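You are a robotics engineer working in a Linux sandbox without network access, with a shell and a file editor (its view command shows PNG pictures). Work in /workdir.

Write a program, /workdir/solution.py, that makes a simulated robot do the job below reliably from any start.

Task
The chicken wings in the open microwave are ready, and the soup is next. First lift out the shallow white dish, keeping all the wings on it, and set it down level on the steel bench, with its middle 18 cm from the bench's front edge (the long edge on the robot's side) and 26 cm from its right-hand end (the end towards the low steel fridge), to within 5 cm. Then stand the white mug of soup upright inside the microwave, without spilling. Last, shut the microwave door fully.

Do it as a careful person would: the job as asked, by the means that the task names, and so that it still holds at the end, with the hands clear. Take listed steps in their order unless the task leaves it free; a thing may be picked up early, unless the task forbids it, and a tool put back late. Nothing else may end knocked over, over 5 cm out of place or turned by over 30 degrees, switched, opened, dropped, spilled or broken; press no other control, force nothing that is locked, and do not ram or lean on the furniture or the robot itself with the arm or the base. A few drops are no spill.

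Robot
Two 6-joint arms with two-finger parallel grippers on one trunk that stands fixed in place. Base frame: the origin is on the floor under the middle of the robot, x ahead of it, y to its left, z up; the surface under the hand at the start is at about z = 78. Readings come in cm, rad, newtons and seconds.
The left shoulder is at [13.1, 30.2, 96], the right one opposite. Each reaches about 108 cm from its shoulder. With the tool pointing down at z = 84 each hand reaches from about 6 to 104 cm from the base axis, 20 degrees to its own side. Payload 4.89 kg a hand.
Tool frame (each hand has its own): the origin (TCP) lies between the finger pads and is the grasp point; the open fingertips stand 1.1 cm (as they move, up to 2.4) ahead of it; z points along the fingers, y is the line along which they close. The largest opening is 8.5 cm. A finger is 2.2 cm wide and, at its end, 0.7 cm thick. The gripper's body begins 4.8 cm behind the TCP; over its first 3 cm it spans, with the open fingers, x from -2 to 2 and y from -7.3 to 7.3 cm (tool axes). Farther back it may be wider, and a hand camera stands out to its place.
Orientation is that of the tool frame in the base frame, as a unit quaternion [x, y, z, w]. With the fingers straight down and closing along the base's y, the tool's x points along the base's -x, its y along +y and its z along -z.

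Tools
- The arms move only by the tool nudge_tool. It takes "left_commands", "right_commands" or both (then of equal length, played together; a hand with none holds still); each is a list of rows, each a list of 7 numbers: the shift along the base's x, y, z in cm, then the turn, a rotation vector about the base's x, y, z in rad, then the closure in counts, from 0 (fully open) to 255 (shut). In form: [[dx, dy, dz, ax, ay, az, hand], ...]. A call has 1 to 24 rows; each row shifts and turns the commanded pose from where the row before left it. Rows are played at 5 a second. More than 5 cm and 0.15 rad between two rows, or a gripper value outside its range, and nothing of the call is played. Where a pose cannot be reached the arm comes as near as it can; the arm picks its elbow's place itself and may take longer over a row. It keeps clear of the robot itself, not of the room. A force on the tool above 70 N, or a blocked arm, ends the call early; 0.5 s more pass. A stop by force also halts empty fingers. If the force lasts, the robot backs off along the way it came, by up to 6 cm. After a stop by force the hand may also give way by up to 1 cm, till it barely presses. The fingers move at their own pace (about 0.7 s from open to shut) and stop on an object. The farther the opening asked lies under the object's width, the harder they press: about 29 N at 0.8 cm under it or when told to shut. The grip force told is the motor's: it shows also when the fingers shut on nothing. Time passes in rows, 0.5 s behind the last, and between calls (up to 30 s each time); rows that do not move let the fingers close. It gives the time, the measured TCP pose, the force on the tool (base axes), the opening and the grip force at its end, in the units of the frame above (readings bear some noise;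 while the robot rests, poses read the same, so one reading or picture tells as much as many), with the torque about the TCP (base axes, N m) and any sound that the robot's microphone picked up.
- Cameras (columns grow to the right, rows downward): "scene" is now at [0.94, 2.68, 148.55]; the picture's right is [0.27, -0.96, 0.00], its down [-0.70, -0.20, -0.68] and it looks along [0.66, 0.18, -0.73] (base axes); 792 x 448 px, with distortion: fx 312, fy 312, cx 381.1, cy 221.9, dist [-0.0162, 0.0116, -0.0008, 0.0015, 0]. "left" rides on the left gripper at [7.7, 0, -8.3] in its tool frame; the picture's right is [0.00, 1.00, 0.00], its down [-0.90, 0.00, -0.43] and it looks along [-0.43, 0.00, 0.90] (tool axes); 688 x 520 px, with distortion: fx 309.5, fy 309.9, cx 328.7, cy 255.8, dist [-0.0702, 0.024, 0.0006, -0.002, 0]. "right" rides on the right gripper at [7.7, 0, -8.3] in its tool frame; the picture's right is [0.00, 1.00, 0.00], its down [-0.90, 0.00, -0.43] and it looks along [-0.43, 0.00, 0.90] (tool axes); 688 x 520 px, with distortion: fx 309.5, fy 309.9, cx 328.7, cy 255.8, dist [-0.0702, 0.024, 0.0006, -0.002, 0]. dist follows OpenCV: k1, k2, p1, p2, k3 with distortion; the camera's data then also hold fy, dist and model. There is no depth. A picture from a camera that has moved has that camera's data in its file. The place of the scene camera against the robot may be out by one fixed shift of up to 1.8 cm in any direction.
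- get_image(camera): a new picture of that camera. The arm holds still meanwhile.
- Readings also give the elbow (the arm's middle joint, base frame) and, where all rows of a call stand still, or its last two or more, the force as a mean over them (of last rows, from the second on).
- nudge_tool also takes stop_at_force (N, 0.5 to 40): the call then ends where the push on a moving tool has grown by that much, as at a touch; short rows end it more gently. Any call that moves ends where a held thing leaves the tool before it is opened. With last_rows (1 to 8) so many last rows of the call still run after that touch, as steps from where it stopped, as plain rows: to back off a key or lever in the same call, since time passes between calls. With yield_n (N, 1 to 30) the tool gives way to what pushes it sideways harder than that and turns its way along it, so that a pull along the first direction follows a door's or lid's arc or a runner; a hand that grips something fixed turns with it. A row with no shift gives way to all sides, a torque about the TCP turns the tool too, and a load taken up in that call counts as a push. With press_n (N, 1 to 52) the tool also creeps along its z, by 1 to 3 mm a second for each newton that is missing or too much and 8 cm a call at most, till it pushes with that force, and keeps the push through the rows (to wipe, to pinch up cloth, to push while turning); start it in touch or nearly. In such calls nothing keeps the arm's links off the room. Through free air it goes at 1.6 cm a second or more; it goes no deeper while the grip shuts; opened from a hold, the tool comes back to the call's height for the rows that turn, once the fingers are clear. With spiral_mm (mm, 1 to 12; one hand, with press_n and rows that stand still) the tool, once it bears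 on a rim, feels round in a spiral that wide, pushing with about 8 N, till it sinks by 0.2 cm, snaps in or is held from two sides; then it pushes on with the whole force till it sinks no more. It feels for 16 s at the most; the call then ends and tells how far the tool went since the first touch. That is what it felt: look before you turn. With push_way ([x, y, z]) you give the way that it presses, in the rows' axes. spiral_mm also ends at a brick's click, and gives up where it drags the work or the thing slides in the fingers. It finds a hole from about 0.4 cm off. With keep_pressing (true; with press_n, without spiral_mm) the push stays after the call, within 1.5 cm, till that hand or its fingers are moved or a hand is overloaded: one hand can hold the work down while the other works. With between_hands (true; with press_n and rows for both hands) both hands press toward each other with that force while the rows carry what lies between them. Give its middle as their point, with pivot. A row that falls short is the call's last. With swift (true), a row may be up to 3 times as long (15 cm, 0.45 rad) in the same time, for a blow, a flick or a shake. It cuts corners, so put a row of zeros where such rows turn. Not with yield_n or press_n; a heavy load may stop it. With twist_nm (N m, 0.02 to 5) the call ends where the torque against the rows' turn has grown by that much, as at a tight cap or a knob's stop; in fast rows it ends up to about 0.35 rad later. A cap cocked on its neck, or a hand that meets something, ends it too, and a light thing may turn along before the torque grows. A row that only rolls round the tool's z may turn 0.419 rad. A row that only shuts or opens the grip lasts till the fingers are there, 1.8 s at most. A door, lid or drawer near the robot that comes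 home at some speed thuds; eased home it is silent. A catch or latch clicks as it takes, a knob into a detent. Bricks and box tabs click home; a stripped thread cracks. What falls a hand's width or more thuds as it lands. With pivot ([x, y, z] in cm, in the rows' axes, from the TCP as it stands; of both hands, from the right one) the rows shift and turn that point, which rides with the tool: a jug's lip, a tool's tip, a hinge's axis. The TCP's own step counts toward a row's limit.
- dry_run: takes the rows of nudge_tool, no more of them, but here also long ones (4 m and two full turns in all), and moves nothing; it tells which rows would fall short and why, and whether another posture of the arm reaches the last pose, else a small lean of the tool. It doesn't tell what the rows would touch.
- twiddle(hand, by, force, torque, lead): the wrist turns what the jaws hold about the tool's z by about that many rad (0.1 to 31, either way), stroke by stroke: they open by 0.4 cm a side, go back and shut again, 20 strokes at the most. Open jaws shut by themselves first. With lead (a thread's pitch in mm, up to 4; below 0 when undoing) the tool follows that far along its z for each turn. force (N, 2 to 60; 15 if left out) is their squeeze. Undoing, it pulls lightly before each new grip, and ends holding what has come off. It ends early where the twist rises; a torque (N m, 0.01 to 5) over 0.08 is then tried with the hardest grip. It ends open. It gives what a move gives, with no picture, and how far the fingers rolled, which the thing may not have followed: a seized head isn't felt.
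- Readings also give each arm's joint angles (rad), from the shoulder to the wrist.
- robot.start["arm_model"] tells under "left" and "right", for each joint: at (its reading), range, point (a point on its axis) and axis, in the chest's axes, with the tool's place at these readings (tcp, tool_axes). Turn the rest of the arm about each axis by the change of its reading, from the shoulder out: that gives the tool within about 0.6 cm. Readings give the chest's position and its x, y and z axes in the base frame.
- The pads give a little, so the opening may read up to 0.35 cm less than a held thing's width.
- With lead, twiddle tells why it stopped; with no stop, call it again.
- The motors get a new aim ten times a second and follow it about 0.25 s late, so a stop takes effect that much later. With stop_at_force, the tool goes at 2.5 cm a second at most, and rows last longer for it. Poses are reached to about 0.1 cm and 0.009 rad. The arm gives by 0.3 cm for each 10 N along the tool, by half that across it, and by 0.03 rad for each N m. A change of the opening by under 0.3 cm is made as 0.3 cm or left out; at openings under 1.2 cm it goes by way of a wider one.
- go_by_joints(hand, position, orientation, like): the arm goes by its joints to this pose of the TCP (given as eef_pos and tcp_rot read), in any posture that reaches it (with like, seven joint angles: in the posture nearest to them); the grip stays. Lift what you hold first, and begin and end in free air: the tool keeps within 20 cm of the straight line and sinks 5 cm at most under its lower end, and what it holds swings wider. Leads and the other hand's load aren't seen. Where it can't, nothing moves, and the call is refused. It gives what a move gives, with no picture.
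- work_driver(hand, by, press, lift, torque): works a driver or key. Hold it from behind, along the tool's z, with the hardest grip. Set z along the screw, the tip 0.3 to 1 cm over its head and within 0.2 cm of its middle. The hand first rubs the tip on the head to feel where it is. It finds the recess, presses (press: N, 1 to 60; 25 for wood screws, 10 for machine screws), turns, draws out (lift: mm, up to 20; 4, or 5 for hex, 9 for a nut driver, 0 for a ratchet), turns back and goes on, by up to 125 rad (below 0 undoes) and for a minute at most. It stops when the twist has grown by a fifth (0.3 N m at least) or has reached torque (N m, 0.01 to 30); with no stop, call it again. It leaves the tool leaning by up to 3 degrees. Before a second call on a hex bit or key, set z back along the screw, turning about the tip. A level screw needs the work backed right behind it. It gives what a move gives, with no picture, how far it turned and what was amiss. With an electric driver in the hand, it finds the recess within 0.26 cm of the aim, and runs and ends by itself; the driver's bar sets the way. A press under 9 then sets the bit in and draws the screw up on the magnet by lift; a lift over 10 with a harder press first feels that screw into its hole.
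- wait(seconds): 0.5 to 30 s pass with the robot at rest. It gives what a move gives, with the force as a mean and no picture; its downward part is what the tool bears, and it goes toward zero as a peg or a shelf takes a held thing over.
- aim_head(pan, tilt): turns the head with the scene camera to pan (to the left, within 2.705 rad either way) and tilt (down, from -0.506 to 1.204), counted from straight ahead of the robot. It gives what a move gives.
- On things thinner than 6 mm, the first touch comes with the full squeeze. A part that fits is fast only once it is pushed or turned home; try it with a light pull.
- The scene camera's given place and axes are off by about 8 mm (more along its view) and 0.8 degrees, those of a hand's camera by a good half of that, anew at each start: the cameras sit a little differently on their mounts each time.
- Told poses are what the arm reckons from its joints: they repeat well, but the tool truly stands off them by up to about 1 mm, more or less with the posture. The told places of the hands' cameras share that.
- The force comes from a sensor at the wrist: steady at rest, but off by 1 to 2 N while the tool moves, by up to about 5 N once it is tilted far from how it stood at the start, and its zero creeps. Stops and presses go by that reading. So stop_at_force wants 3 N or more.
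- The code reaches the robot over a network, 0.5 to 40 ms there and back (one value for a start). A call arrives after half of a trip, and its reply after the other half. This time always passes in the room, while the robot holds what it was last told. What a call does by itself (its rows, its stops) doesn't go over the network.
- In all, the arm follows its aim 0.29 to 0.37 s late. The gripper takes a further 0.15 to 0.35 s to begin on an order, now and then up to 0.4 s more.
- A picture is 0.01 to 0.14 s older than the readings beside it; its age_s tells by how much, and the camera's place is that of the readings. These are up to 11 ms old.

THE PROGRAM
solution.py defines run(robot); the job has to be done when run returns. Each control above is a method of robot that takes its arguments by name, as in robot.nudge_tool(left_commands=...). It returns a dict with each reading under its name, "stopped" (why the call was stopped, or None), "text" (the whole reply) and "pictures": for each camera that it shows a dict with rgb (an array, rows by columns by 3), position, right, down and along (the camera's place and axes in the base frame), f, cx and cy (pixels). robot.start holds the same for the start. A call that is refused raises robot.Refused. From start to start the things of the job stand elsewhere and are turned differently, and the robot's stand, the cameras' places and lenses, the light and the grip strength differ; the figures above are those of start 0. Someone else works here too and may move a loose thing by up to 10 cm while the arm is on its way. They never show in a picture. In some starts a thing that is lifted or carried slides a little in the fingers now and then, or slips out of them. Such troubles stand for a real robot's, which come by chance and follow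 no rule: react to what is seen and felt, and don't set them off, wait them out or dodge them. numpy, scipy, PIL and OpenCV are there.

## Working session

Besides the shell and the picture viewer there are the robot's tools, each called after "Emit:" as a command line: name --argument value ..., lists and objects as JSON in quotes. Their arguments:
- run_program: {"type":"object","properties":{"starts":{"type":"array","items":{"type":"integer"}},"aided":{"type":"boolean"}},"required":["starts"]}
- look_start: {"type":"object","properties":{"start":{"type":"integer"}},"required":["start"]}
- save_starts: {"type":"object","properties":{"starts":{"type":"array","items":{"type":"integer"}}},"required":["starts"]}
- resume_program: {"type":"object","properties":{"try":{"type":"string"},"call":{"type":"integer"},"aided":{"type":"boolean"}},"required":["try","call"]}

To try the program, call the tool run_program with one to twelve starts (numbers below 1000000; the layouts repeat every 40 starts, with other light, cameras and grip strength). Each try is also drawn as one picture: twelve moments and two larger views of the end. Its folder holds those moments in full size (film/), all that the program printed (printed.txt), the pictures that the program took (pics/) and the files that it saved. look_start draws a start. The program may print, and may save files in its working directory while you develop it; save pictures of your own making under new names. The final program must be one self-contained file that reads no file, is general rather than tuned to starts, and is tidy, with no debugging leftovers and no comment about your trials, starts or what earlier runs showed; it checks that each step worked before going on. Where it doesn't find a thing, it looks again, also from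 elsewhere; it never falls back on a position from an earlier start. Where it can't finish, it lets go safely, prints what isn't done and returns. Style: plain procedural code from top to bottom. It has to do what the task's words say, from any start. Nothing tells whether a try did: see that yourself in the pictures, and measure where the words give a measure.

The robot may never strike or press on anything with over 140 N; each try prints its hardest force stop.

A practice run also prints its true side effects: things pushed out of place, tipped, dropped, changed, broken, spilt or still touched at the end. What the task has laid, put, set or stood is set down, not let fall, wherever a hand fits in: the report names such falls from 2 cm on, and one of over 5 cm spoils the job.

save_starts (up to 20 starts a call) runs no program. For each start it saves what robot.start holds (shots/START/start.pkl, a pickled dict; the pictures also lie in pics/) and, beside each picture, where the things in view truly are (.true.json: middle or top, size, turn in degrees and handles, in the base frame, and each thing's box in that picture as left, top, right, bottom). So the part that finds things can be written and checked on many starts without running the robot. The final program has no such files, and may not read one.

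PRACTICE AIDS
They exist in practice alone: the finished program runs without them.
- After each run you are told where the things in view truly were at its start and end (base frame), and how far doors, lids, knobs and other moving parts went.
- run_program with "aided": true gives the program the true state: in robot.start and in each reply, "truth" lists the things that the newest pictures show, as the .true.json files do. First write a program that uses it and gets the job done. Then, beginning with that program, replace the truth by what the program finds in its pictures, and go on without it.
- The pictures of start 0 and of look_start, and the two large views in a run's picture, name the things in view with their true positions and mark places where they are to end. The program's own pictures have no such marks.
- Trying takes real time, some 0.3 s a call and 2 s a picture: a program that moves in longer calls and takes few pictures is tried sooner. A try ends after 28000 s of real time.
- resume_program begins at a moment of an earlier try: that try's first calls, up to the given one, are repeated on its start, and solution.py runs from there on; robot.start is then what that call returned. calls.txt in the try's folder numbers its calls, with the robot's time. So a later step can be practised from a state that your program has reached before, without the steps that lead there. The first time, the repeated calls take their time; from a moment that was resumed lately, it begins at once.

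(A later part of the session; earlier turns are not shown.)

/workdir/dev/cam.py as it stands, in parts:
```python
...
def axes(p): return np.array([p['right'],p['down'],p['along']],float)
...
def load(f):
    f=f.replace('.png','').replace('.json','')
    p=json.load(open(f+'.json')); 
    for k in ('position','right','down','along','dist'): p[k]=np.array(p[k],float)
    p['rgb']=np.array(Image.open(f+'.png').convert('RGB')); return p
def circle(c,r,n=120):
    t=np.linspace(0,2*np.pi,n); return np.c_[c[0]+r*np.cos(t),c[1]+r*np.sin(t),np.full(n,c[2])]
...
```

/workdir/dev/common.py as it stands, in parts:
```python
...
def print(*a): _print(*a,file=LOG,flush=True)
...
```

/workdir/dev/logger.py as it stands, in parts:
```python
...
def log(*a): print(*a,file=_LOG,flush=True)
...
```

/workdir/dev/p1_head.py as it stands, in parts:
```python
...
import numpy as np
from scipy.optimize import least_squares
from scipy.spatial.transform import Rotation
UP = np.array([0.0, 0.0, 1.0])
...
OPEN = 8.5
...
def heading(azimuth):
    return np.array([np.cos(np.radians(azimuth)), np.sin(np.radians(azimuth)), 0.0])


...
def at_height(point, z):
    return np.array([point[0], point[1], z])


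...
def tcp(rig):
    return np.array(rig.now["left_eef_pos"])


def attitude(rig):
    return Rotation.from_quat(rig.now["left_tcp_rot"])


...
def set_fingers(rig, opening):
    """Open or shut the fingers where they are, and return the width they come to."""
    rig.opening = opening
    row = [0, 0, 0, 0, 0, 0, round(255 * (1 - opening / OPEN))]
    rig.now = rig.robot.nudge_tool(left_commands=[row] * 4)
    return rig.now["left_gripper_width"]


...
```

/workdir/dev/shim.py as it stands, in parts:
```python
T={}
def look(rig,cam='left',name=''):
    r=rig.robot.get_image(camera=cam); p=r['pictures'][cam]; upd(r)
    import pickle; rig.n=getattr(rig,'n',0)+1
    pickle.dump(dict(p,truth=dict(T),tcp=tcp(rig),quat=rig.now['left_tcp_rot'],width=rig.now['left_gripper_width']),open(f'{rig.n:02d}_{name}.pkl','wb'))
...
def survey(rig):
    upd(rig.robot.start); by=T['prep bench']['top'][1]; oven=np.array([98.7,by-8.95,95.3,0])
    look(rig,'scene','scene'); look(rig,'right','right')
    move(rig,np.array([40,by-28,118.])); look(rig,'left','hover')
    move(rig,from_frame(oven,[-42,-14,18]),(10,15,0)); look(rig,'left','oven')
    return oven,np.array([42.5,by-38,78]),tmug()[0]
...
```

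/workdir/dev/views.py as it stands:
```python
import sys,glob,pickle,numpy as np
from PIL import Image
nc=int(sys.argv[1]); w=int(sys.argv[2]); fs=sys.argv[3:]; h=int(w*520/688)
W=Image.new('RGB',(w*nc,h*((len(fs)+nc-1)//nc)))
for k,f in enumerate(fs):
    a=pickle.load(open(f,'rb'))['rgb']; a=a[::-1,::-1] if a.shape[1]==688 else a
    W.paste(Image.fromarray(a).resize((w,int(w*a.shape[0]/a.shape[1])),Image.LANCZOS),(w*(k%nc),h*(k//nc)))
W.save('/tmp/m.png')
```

View /tmp/m.png

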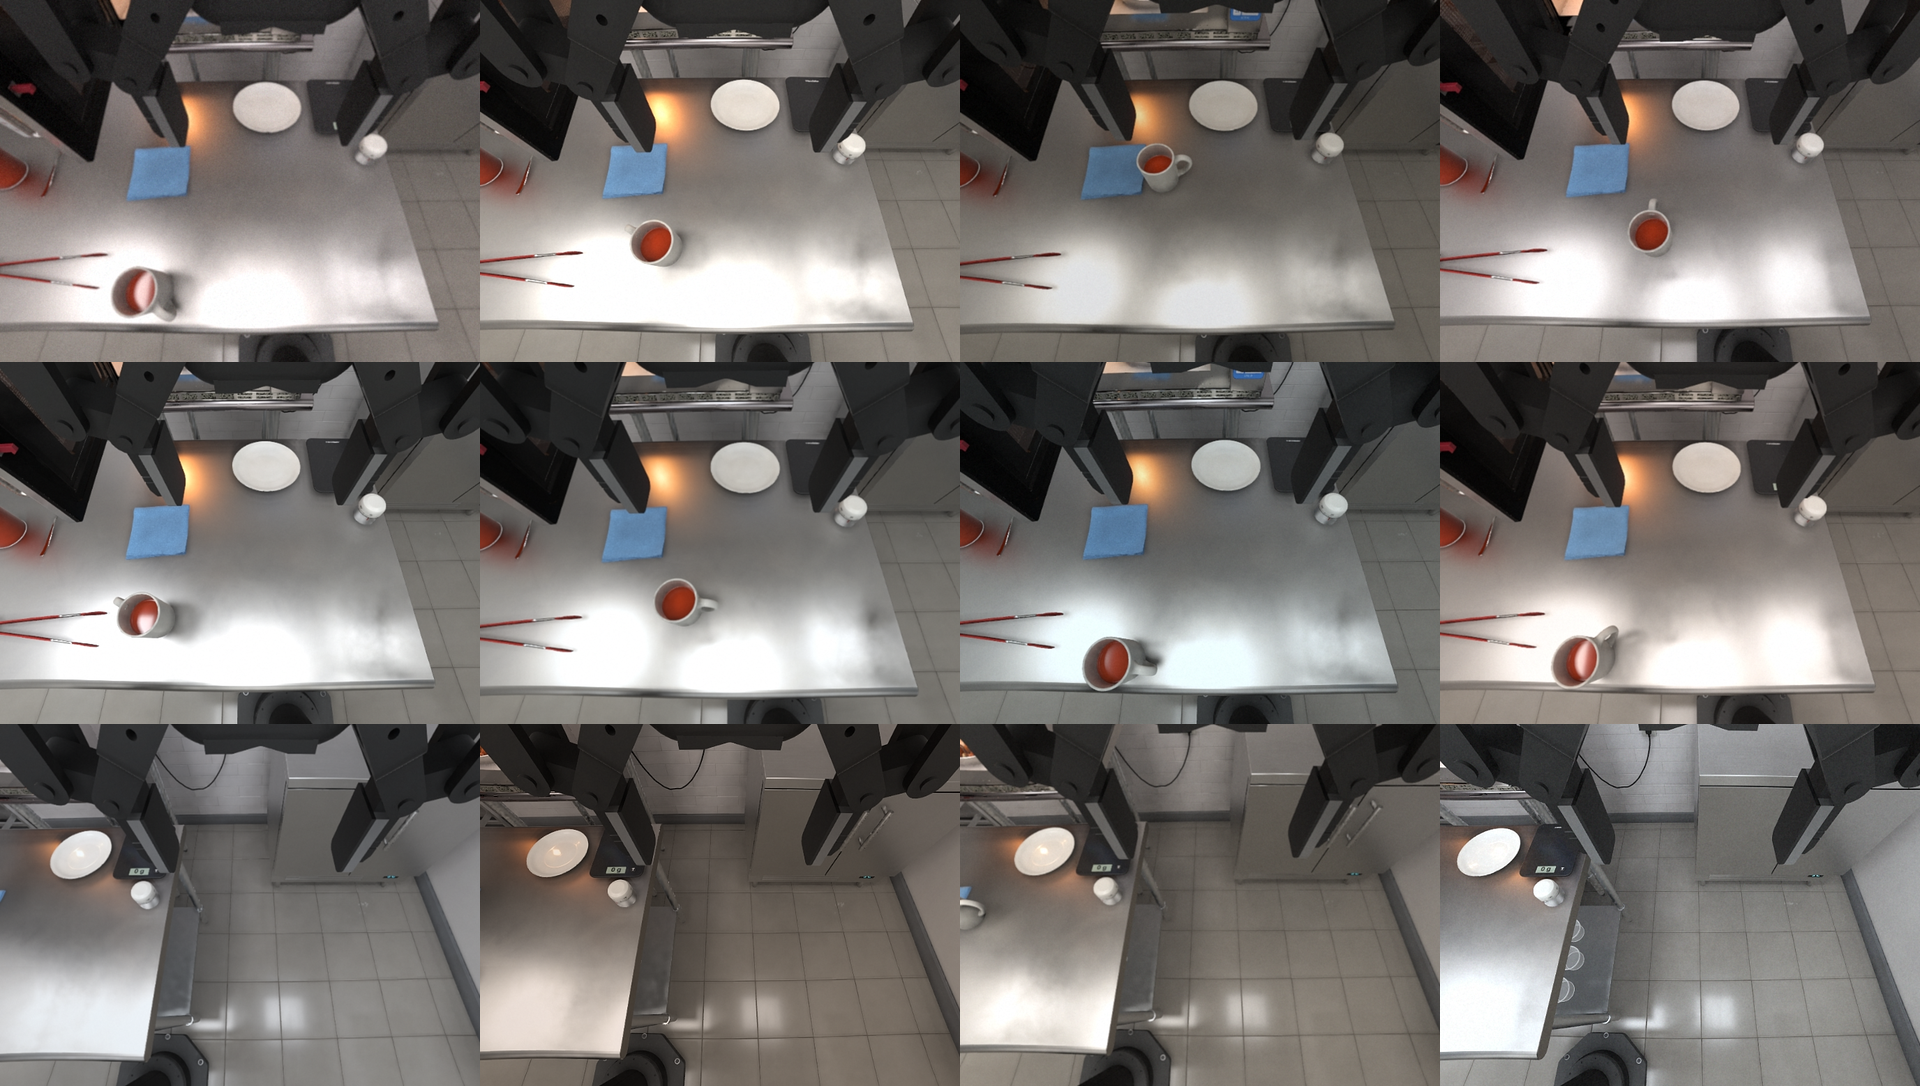

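```bash
cd /workdir; ls runs/013_start9 runs/013_start14 runs/017_start7 | grep pkl | tr '\n' ' '; python3 dev/views.py 3 640 runs/013_start6/0{5,6,7}_*.pkl runs/013_start21/0{5,6,7}_*.pkl runs/013_start{6,21,9}/08_*.pkl
```

```text
01_scene.pkl 02_right.pkl 03_hover.pkl 04_oven.pkl 05_dish.pkl 06_dish.pkl 07_level.pkl 08_bench.pkl 09_spot.pkl 10_mug24.pkl 11_mug16.pkl 12_mug24.pkl 13_mug16.pkl 14_side.pkl 15_inside.pkl 16_door.pkl 17_doorscene.pkl 01_scene.pkl 02_right.pkl 03_hover.pkl 04_oven.pkl 05_dish.pkl 06_dish.pkl 07_level.pkl 08_bench.pkl 09_spot.pkl 10_mug24.pkl 11_mug16.pkl 12_side.pkl 13_inside.pkl 14_door.pkl 15_doorscene.pkl 01_scene.pkl 02_right.pkl 03_hover.pkl 04_oven.pkl 05_dish.pkl 06_dish.pkl 07_level.pkl 08_bench.pkl 
```

View /tmp/m.png

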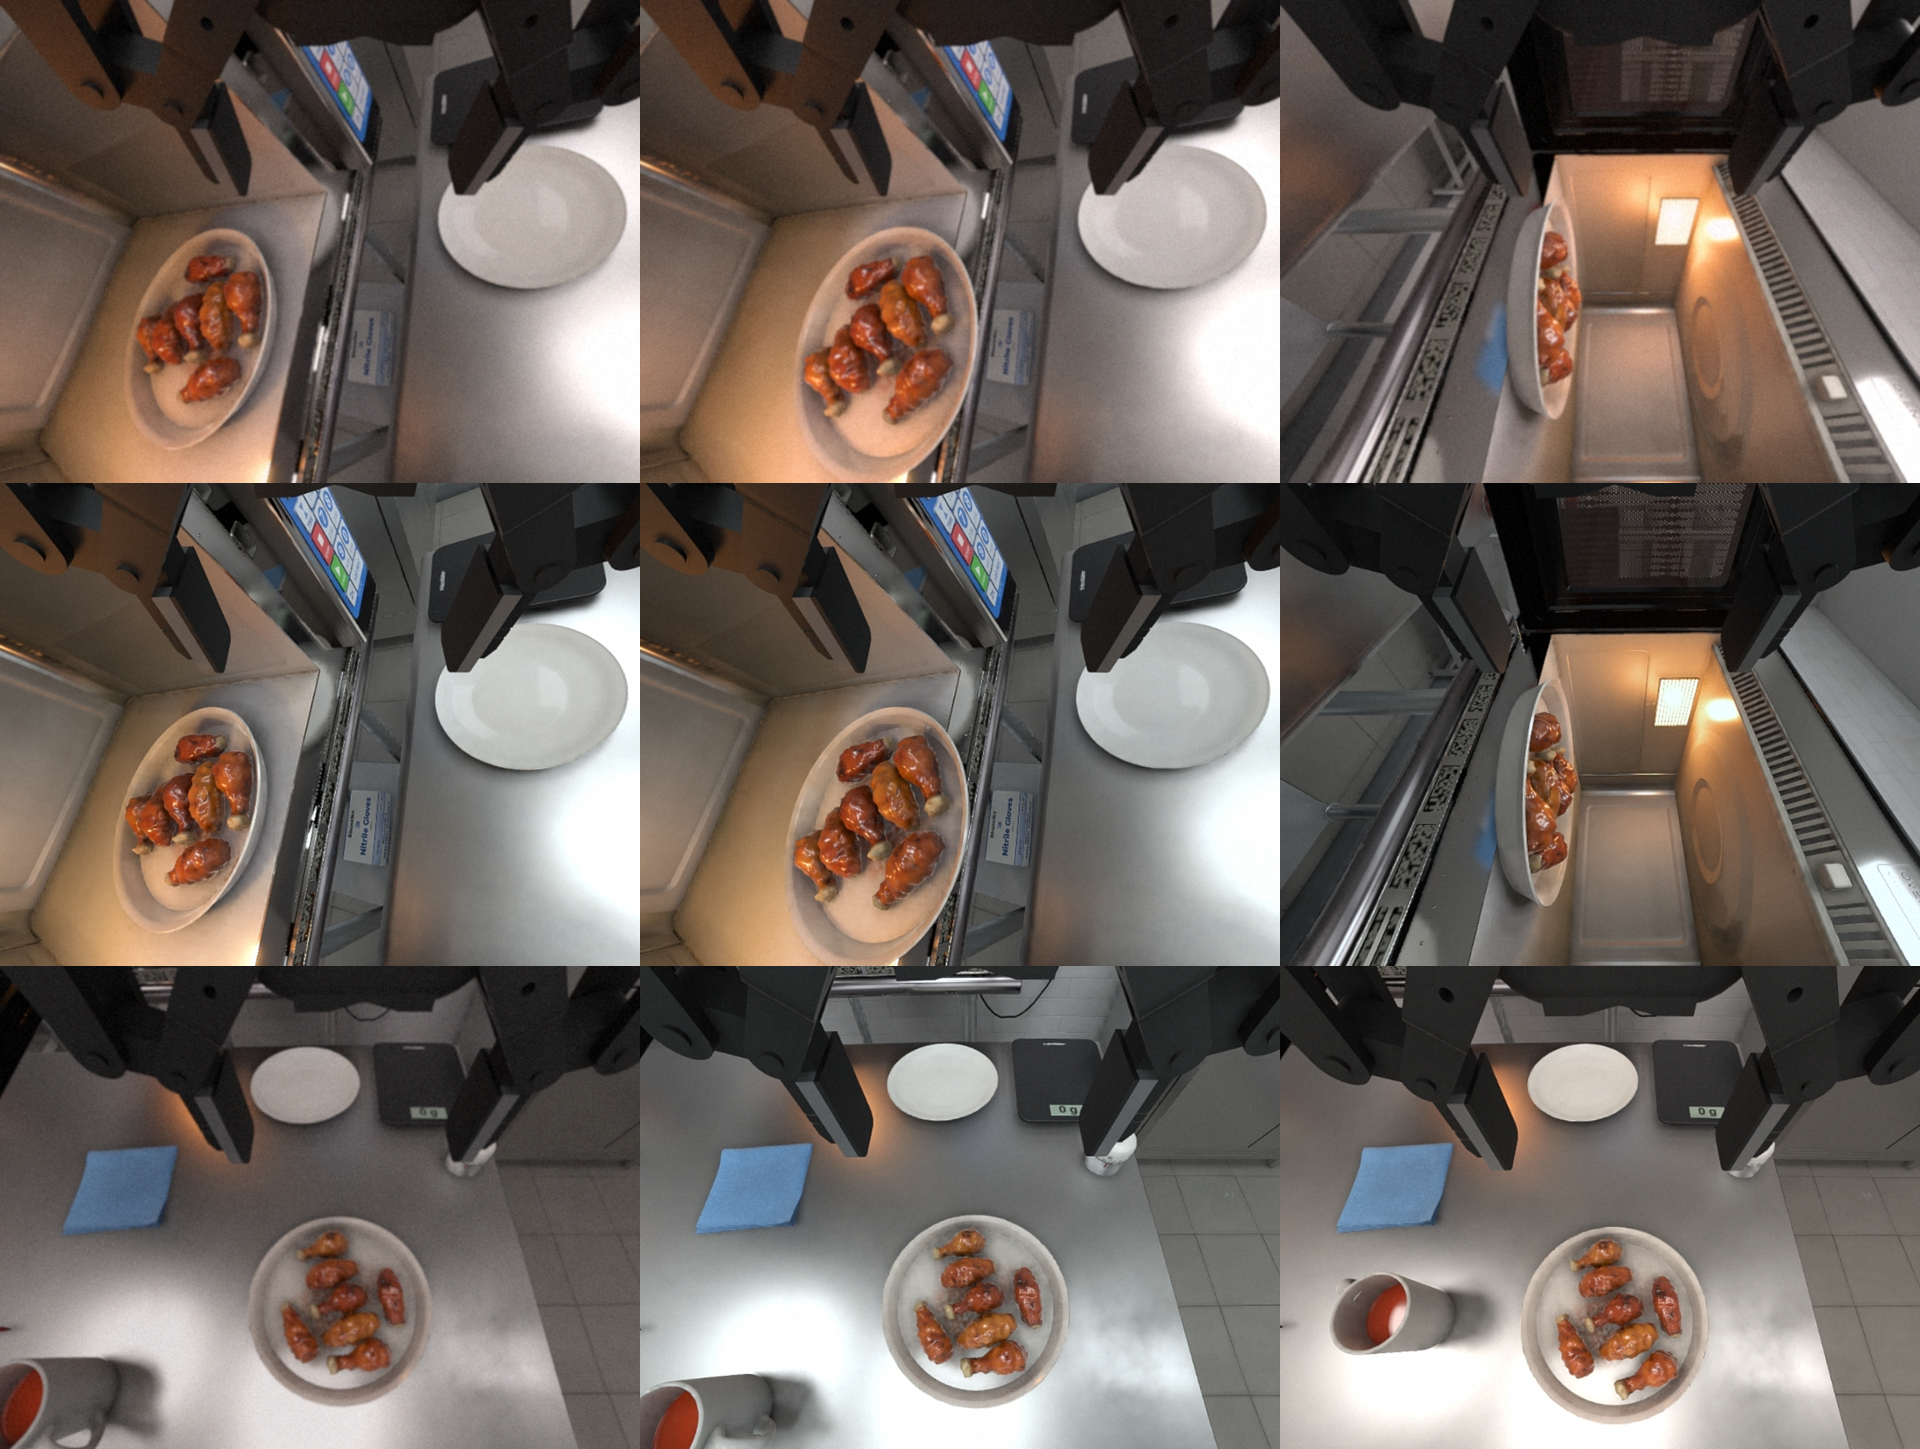

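```bash
cd /workdir; cat > dev/p2a_see.py <<'E'
# ------------------------------------------------------------------ seeing

def look(rig):
    """A picture from the left hand's camera, with the camera's place put right."""
    view = SimpleNamespace(**rig.robot.get_image(camera="left")["pictures"]["left"])
    view.position = view.position + attitude(rig).apply(rig.mount)
    view.axes = np.array([view.right, view.down, view.along])
    colour = cv2.GaussianBlur(np.float32(view.rgb), (0, 0), 0.8) + 8
    view.light = np.log(colour.mean(axis=2))
    view.red, view.green, view.blue = np.moveaxis(np.log(colour), 2, 0) - view.light
    for tint in (view.red, view.green, view.blue):
        tint -= np.median(tint)
    return view


def project(view, points):
    x, y, z = np.moveaxis((points - view.position) @ view.axes.T, -1, 0)
    x, y = x / np.maximum(z, 0.1), y / np.maximum(z, 0.1)
    k1, k2, p1, p2, k3 = view.dist
    r2 = x * x + y * y
    radial = 1 + r2 * (k1 + r2 * (k2 + r2 * k3))
    x, y = (x * radial + 2 * p1 * x * y + p2 * (r2 + 2 * x * x),
            y * radial + 2 * p2 * x * y + p1 * (r2 + 2 * y * y))
    return np.stack([view.f * x + view.cx, view.fy * y + view.cy], axis=-1)


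def sight_line(view, pixel):
    lens = np.array([[view.f, 0, view.cx], [0, view.fy, view.cy], [0, 0, 1]])
    x, y = cv2.undistortPoints(np.float64([[pixel]]), lens, np.float64(view.dist)).ravel()
    return np.array([x, y, 1]) @ view.axes


def sample(image, pixels):
    """The image between its pixels; NaN outside it."""
    return map_coordinates(image, [pixels[..., 1], pixels[..., 0]], order=1, cval=np.nan)


def strokes(*corners, spacing=0.5):
    """A line through the corners as short strokes: an array of (start, end) pairs."""
    runs = [np.linspace(a, b, 2 + int(np.linalg.norm(np.subtract(b, a)) / spacing))
            for a, b in zip(corners, corners[1:])]
    return np.concatenate([np.stack([run[:-1], run[1:]], axis=1) for run in runs])


def ring(radius, count=90):
    turn = np.linspace(0, 2 * np.pi, count + 1)
    points = radius * np.stack([np.cos(turn), np.sin(turn), 0 * turn], axis=1)
    return np.stack([points[:-1], points[1:]], axis=1)


def in_picture(view, outline):
    """The middles of an outline's strokes in the picture, and the normals to their left."""
    start, end = np.moveaxis(project(view, outline), -2, 0)
    normal = (end - start)[..., ::-1] * [1, -1]
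    return (start + end) / 2, normal / (np.linalg.norm(normal, axis=-1, keepdims=True) + 1e-9)


def step_across(image, middle, normal):
    """By how much the image is higher on the normal's side."""
    return np.nan_to_num(sample(image, middle + normal) - sample(image, middle - normal))


def fit_outline(view, parts, place, guess, reaches, signed=True):
    """Move outlines till they lie on edges. Parts are (outline, image) pairs, the image being
    higher to the outline's left; place(values, points) puts them in the room. Returns the
    values and the share of the strokes that met an edge."""
    outline = np.concatenate([part for part, _ in parts])

    def misses(values):
        middle = in_picture(view, place(values, outline.reshape(-1, 3)).reshape(-1, 2, 3))[0]
        return np.sum((middle - edge) * normal, axis=1)[clear]

    for reach in reaches:
        offsets = np.arange(-reach, reach + 0.1, 0.2)[:, None, None]
        middle, normal = in_picture(view, place(guess, outline.reshape(-1, 3)).reshape(-1, 2, 3))
        cuts = np.cumsum([len(part) for part, _ in parts])[:-1]
        steps = np.hstack([step_across(image, m + offsets * n, n) for (_, image), m, n
                           in zip(parts, np.split(middle, cuts), np.split(normal, cuts))])
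        steps = steps if signed else abs(steps)
        best = steps.argmax(axis=0)
        edge = middle + offsets[best, 0] * normal
        clear = (steps.max(axis=0) > 0.02) & (best > 0) & (best < len(offsets) - 1)
        if clear.mean() < 0.2:
            return guess, 0.0
        guess = least_squares(misses, guess, loss="cauchy", f_scale=reach / 4).x
    return guess, np.sum(abs(misses(guess)) < 1) / len(outline)
E
cat > dev/off.py <<'E'
# offline harness
import pickle,glob,sys,re,numpy as np,cv2
from PIL import Image
src=open('/workdir/dev/p1_head.py').read().replace('from scipy.optimize','from scipy.ndimage import map_coordinates\nfrom scipy.optimize',1) if 'map_coordinates' not in open('/workdir/dev/p1_head.py').read() else open('/workdir/dev/p1_head.py').read()
exec(src)
for f in sorted(glob.glob('/workdir/dev/p2*.py')): exec(compile(open(f).read(),f,'exec'))
class Fake:
    def __init__(s,d): s.d=d
    def get_image(s,camera): return {'pictures':{camera:s.d}}
def rigof(f,mount=None):
    d=pickle.load(open(f,'rb'))
    # the tool's attitude from the camera's axes (the quaternion is rounded)
    return SimpleNamespace(robot=Fake(d),now={'left_eef_pos':d['tcp'],'left_tcp_rot':d['quat'],'left_gripper_width':d['width']},mount=np.zeros(3) if mount is None else mount,truth=d.get('truth'),opening=OPEN,shoulder=np.array([13.1,30.2,96]))
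def over(view,outs,box=None,sc=2,rot=True):
    im=cv2.resize(view.rgb,None,fx=sc,fy=sc,interpolation=cv2.INTER_CUBIC)
    for X,col in outs:
        X=np.array(X,float); X=X.mean(1) if X.ndim==3 else X
        for u in (project(view,X)+.5)*sc-.5:
            if np.abs(u).max()<1e4: cv2.circle(im,(int(round(u[0])),int(round(u[1]))),1 if sc>2 else 0,col,-1) if sc>2 else cv2.rectangle(im,(int(round(u[0])),int(round(u[1]))),(int(round(u[0]))+1,int(round(u[1]))+1),col,-1)
    if box is not None:
        box=[int(b*sc) for b in box]; im=np.pad(im,((600,600),(600,600),(0,0)))[box[1]+600:box[3]+600,box[0]+600:box[2]+600]
    return im[::-1,::-1] if rot else im
def mont(ims,nc,f='/tmp/m.png'):
    h=max(i.shape[0] for i in ims); w=max(i.shape[1] for i in ims)
    W=np.zeros((h*((len(ims)+nc-1)//nc),w*nc,3),np.uint8)
    for k,i in enumerate(ims): W[h*(k//nc):h*(k//nc)+i.shape[0],w*(k%nc):w*(k%nc)+i.shape[1]]=i
    Image.fromarray(W).save(f)
RUNS=sorted(glob.glob('/workdir/runs/011_*')+glob.glob('/workdir/runs/013_*'))
def pk(run,name): return sorted(glob.glob(f'{run}/*_{name}.pkl'))
def tmug(T):
    m=T['mug']; return at_height(np.array(m['centre'])-1.9*heading(m['yaw']),m['centre'][2]-4.7),m['yaw']
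def toven(T): return np.array([98.7,T['prep bench']['top'][1]-8.95,95.3,0])
np.set_printoptions(precision=2,suppress=True,linewidth=170)
E
cat > /tmp/t1.py <<'E'
exec(open('/workdir/dev/off.py').read())
ims=[]
for run in RUNS:
    rig=rigof(pk(run,'oven')[0]); v=look(rig)
    w=4.26
    def finger(s):
        c=[(1.1,s*(w+.7),1.1),(1.1,s*w,1.1),(-1.1,s*w,1.1),(-1.1,s*w,-2.2)]
        return strokes(*(c if s>0 else c[::-1]),spacing=0.12)
    out=np.concatenate([finger(1),finger(-1)])
    place=lambda m,p: tcp(rig)+attitude(rig).apply(p-m)
    for sg in (1,-1):
        m,q=fit_outline(v,[(out,sg*v.light)],place,np.zeros(3),(28,14,7,3,2))
        print(run[-8:],sg,m,round(q,2),v.f,v.cx,v.cy)
        if q>0.5: ims.append(over(v,[(place(m,out.reshape(-1,3)),(0,255,0))],(170,260,490,480),sc=3))
mont(ims[:4],2)
E
python3 /tmp/t1.py
```

```text
1_start1 1 [-1.93 -0.11  1.73] 0.41 309.5 328.7 255.8
1_start1 -1 [-0.06  0.23 -0.4 ] 0.84 309.5 328.7 255.8
1_start3 1 [-0.76  0.04  1.06] 0.21 309.5 328.7 255.8
1_start3 -1 [-0.44  0.12  0.54] 0.7 309.5 328.7 255.8
1_start8 1 [-1.58 -0.01  1.22] 0.15 309.5 328.7 255.8
1_start8 -1 [-0.38 -0.29  0.89] 0.66 309.5 328.7 255.8
_start12 1 [-1.93 -0.03  1.58] 0.2 309.5 328.7 255.8
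_start12 -1 [-0.18  0.18  0.37] 0.8 309.5 328.7 255.8
_start13 1 [-1.29  0.12  0.83] 0.29 309.5 328.7 255.8
_start13 -1 [ 0.36  0.53 -0.72] 0.86 309.5 328.7 255.8
_start14 1 [-0.81 -0.39 -0.22] 0.36 309.5 328.7 255.8
_start14 -1 [ 0.04  0.51 -0.28] 0.8 309.5 328.7 255.8
_start18 1 [ 0.36  0.16 -1.13] 0.0 309.5 328.7 255.8
_start18 -1 [-0.83 -0.06  0.4 ] 0.72 309.5 328.7 255.8
_start19 1 [-1.38 -0.07  1.91] 0.18 309.5 328.7 255.8
_start19 -1 [ 0.06 -0.17  0.45] 0.8 309.5 328.7 255.8
_start21 1 [-1.34  0.11  0.99] 0.21 309.5 328.7 255.8
_start21 -1 [-0.38  0.03  0.62] 0.74 309.5 328.7 255.8
_start31 1 [-0.92 -0.42  0.2 ] 0.31 309.5 328.7 255.8
_start31 -1 [-0.23  0.58  0.07] 0.79 309.5 328.7 255.8
_start32 1 [-2.01 -0.03  1.75] 0.32 309.5 328.7 255.8
_start32 -1 [-0.31  0.41 -0.03] 0.83 309.5 328.7 255.8
3_start6 1 [-1.67  0.19  1.19] 0.35 309.5 328.7 255.8
3_start6 -1 [-0.17  0.66 -0.18] 0.77 309.5 328.7 255.8
3_start9 1 [-0.88 -0.5   0.36] 0.16 309.5 328.7 255.8
3_start9 -1 [-0.64  0.09  0.07] 0.83 309.5 328.7 255.8
```

View /tmp/m.png

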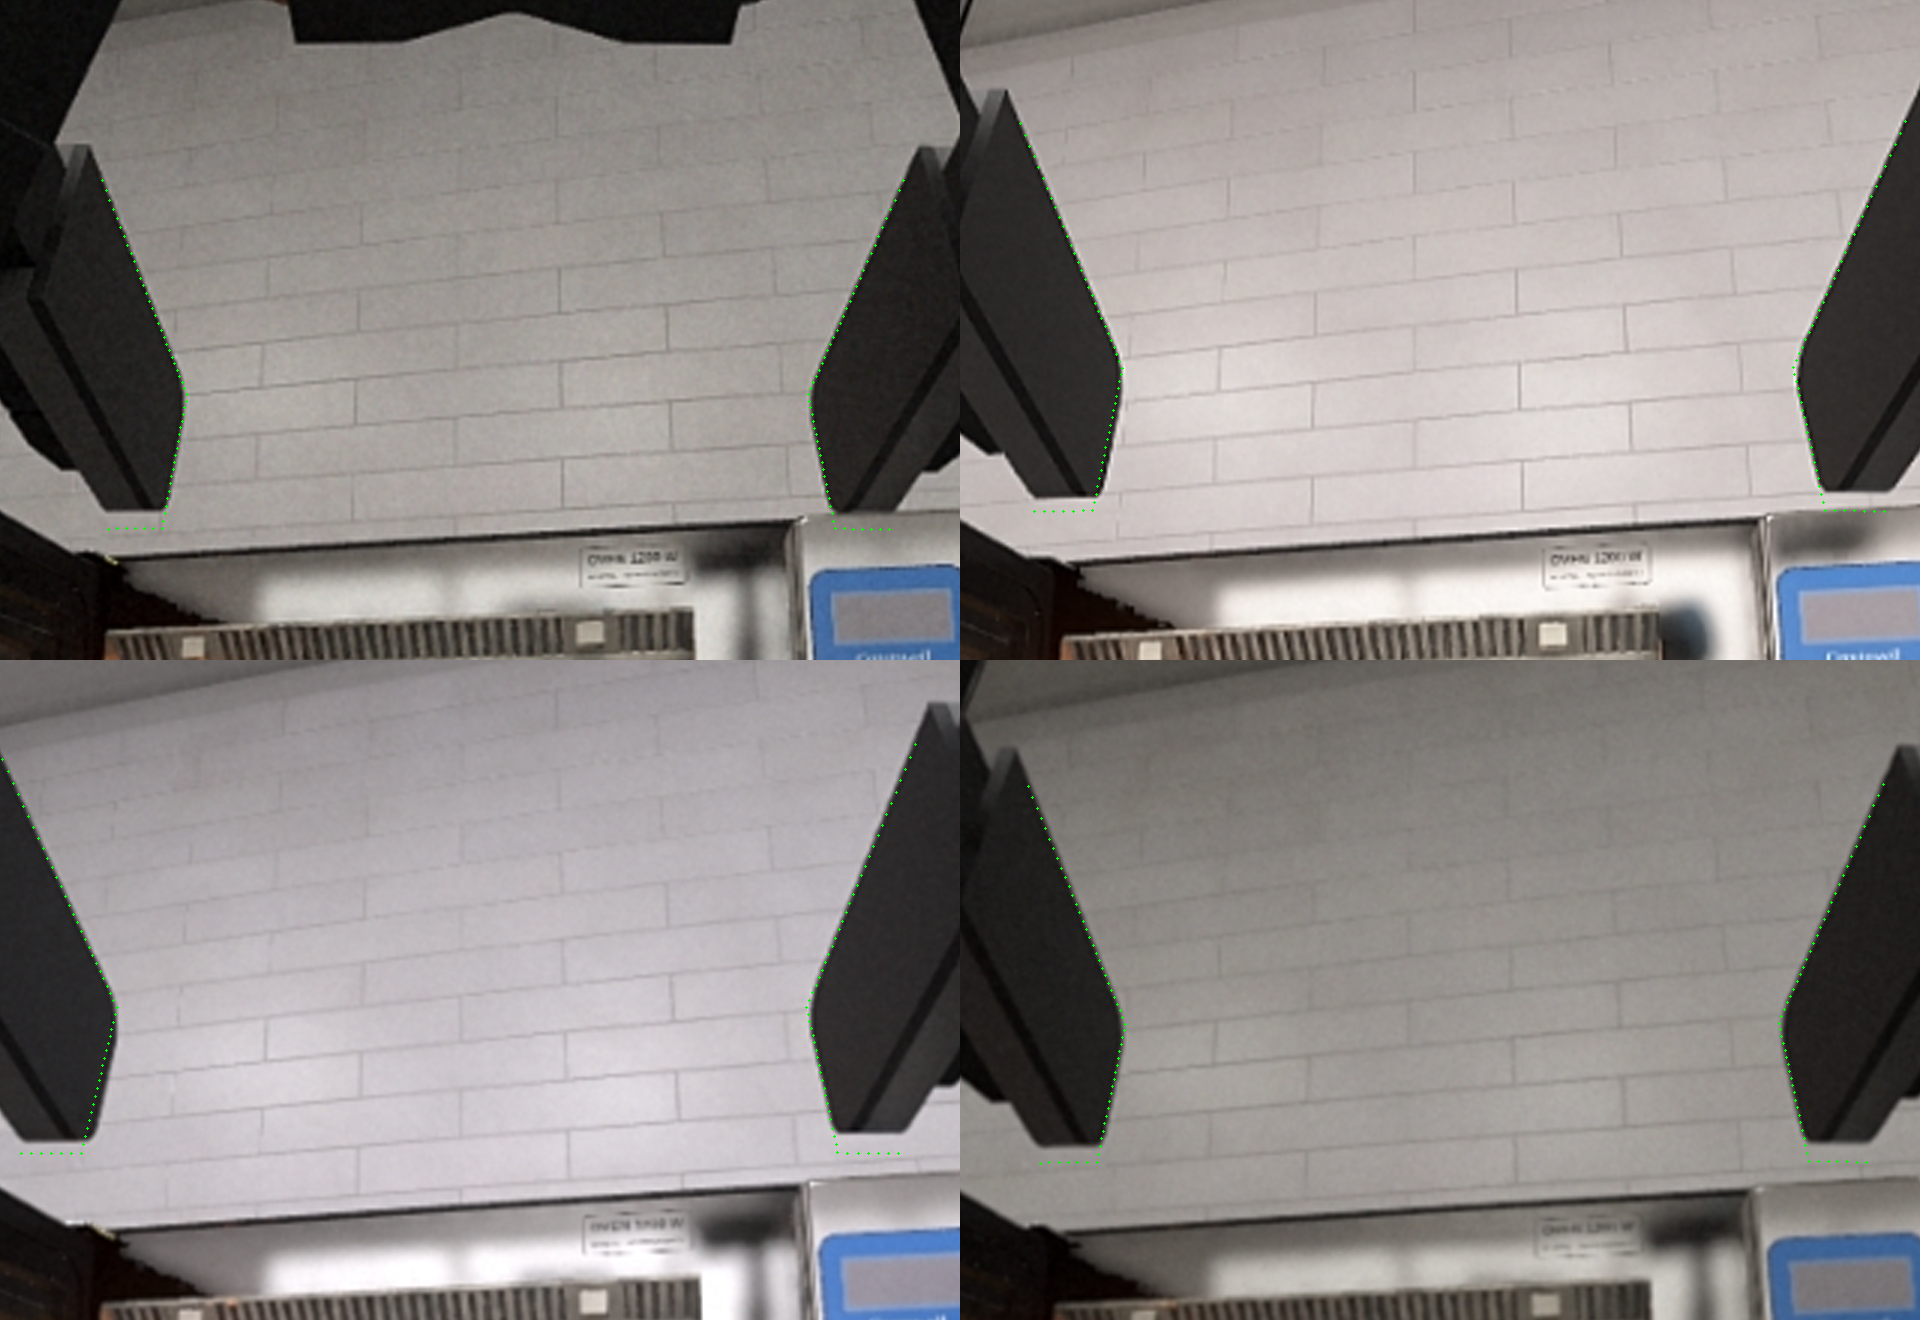

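```bash
cd /workdir; python3 - <<'E'
s=open('dev/p2a_see.py').read()
a=s.index('    colour = cv2.Gauss'); b=s.index('    return view')
s=s[:a]+'''    colour = cv2.GaussianBlur(np.float32(view.rgb), (0, 0), 0.8) / 255 + 0.03
    view.light = colour.mean(axis=2)
    cast = np.median(colour / view.light[..., None], axis=(0, 1))
    view.red, view.green, view.blue = np.moveaxis(colour / cast, 2, 0)
'''+s[b:]
s=s.replace('> 0.02)','> 0.012)')
open('dev/p2a_see.py','w').write(s)
E
cat > /tmp/t2.py <<'E'
exec(open('/workdir/dev/off.py').read())
def cal(run,tx=0.93,tz=1.03,w=4.26):
    rig=rigof(pk(run,'oven')[0]); v=look(rig)
    def finger(s):
        segs=[[(tx,s*(w+.65),tz),(tx,s*(w+.1),tz)],[(.8,s*w,1.1),(-.8,s*w,1.1)],[(-1.1,s*w,.7),(-1.1,s*w,-2.2)]]
        return np.concatenate([strokes(*(c if s<0 else c[::-1]),spacing=0.08) for c in segs])
    out=np.concatenate([finger(1),finger(-1)])
    place=lambda m,p: tcp(rig)+attitude(rig).apply(p-m)
    m,q=fit_outline(v,[(out,v.light)],place,np.zeros(3),(28,14,7,3,2))
    return m,q
ims=[]
for run in RUNS:
    m,q=cal(run); print(run[-8:],m,round(q,2))
for run in RUNS[::3]:
    m,q=cal(run)
    for name in ('hover','mug24','mug16'):
        rig=rigof(pk(run,name)[-1],m); v=look(rig); c,h=tmug(rig.truth); top=c+9.5*UP; u=project(v,top)
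        k=90 if name!='hover' else 60
        im=over(v,[(ring(3.9,24)+top,(0,255,0)),(ring(3.4,24)+top,(0,0,255))],(u[0]-k,u[1]-k,u[0]+k,u[1]+k),sc=3)
        ims.append(cv2.resize(im,(380,380)))
mont([ims[3*i+j] for j in range(3) for i in range(5)],5)
E
python3 /tmp/t2.py
```

```text
1_start1 [-0.03  0.23 -0.43] 1.0
1_start3 [-0.41  0.12  0.5 ] 0.86
1_start8 [-0.35 -0.29  0.76] 0.73
_start12 [-0.14  0.19  0.33] 0.99
_start13 [ 0.41  0.53 -0.75] 1.0
_start14 [ 0.08  0.51 -0.3 ] 0.95
_start18 [-0.79 -0.06  0.34] 0.92
_start19 [ 0.09 -0.18  0.4 ] 0.94
_start21 [-0.35  0.03  0.59] 0.85
_start31 [-0.2   0.59  0.04] 0.95
_start32 [-0.27  0.41 -0.06] 0.99
3_start6 [-0.11  0.67 -0.25] 0.85
3_start9 [-0.61  0.09  0.03] 0.95
```

View /tmp/m.png

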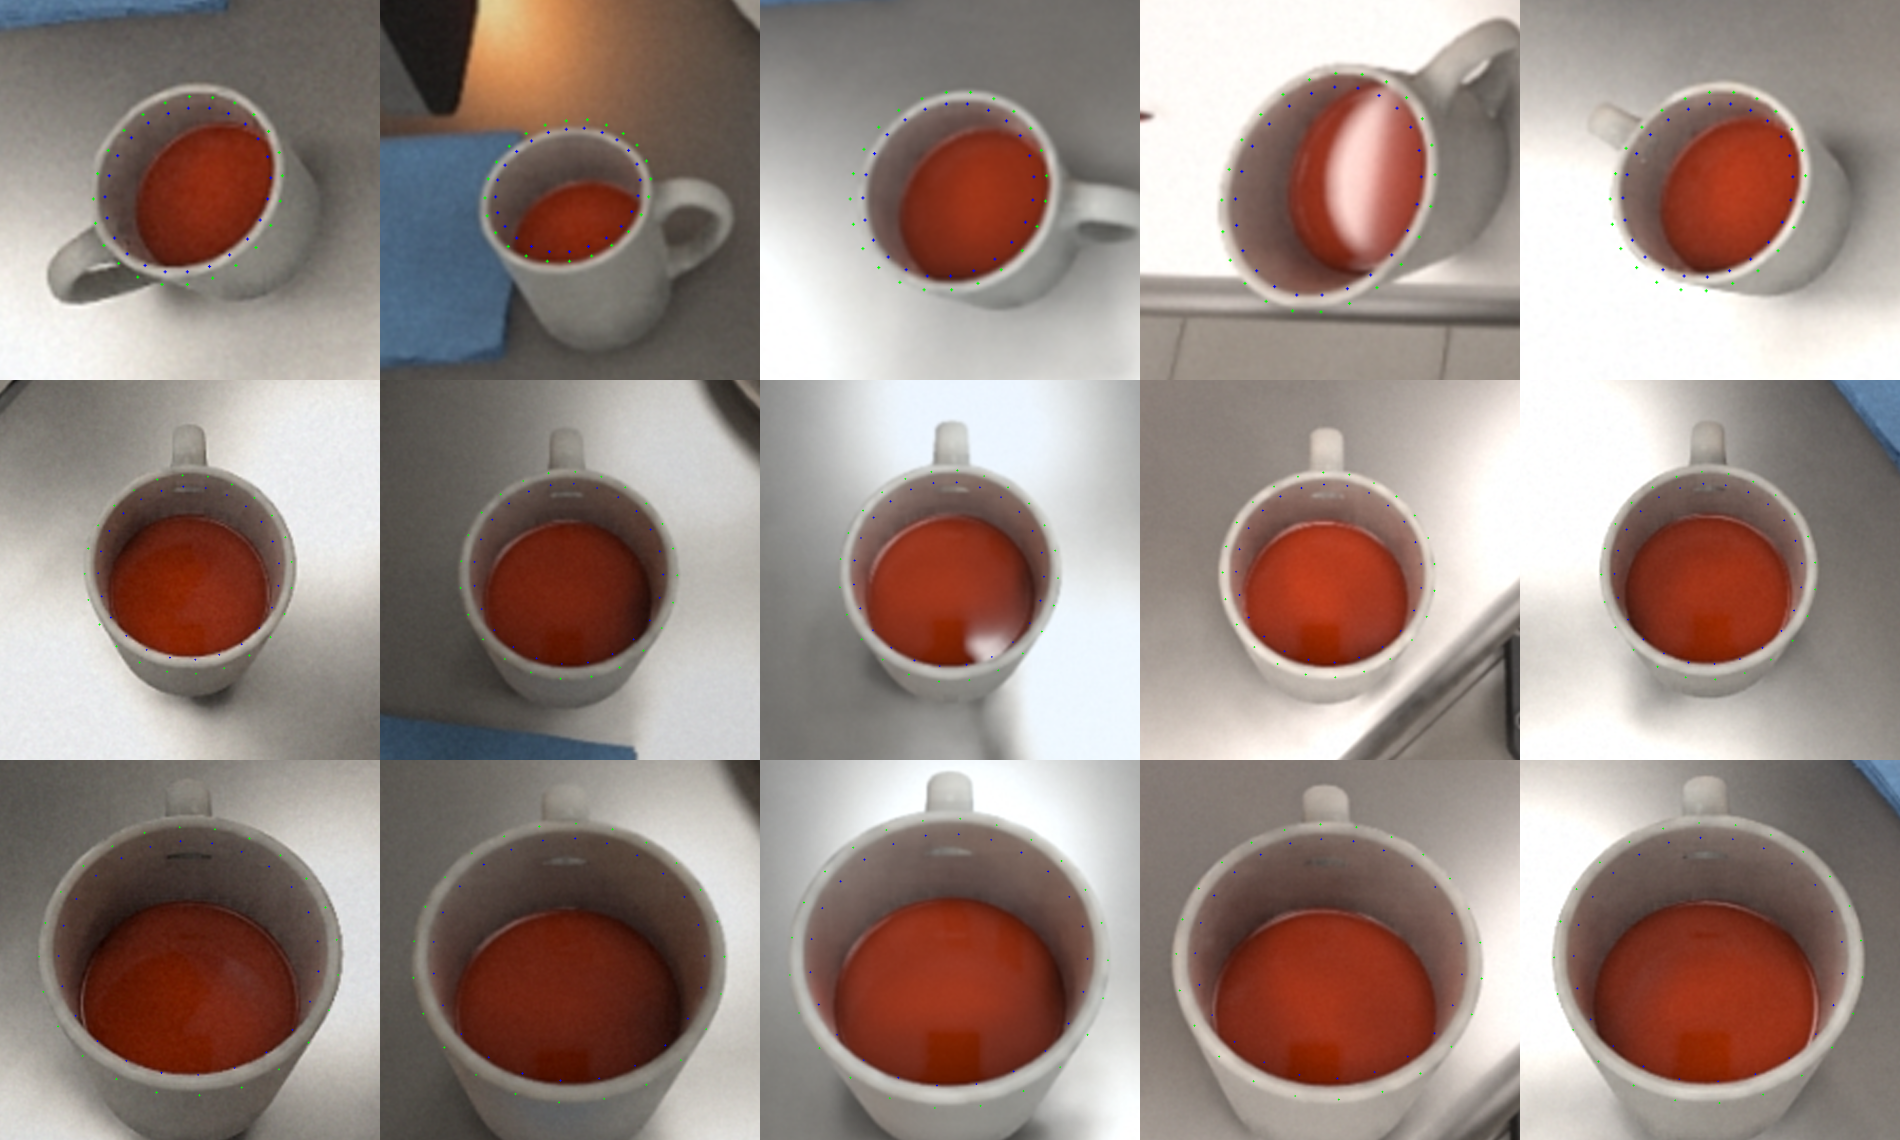

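```bash
cd /workdir; cat > dev/p2b_cal.py <<'E'


def calibrate_camera(rig):
    """Find how far the hand's camera sits off its nominal place, from where the open fingers
    show against the wall. True if they showed clearly."""
    edges = np.array([[(0.93, 4.36, 1.03), (0.93, 4.9, 1.03)],
                      [(-0.8, 4.26, 1.1), (0.8, 4.26, 1.1)],
                      [(-1.1, 4.26, -2.2), (-1.1, 4.26, 0.7)]])
    finger = np.concatenate([strokes(*edge, spacing=0.08) for edge in edges])
    fingers = np.concatenate([finger, finger[:, ::-1] * [1, -1, 1]])
    view = look(rig)
    shift, share = fit_outline(view, [(fingers, view.light)],
                               lambda shift, points: tcp(rig) + attitude(rig).apply(points - shift),
                               np.zeros(3), (30, 15, 7, 3, 2))
    if share > 0.5:
        rig.mount = rig.mount + shift
    return share > 0.5
E
cat >> dev/off.py <<'E'
_M={}
def mount(run):
    if run not in _M:
        rig=rigof(pk(run,'oven')[0]); assert calibrate_camera(rig); _M[run]=rig.mount
    return _M[run]
def tdish(T): return np.array(T['wing dish']['centre'])-1.4*UP
E
cat > /tmp/t3.py <<'E'
exec(open('/workdir/dev/off.py').read())
ims=[]
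for run in RUNS[::3]:
    for f in pk(run,'dish')+pk(run,'bench'):
        rig=rigof(f,mount(run)); v=look(rig); top=tdish(rig.truth)+2.7*UP
        a=np.radians(np.linspace(0,360,940)); r=np.linspace(12.7,9.2,106)
        P=top+np.stack([r[:,None]*np.cos(a),r[:,None]*np.sin(a),0*r[:,None]*a],-1)
        u=np.float32(project(v,P)); im=cv2.remap(v.rgb,u[...,0],u[...,1],cv2.INTER_LINEAR)
        im[45,::20]=(0,255,0); im[-2:]=0
        ims.append(im)
mont(ims,2)
E
python3 /tmp/t3.py
```

```text
(no output)
```

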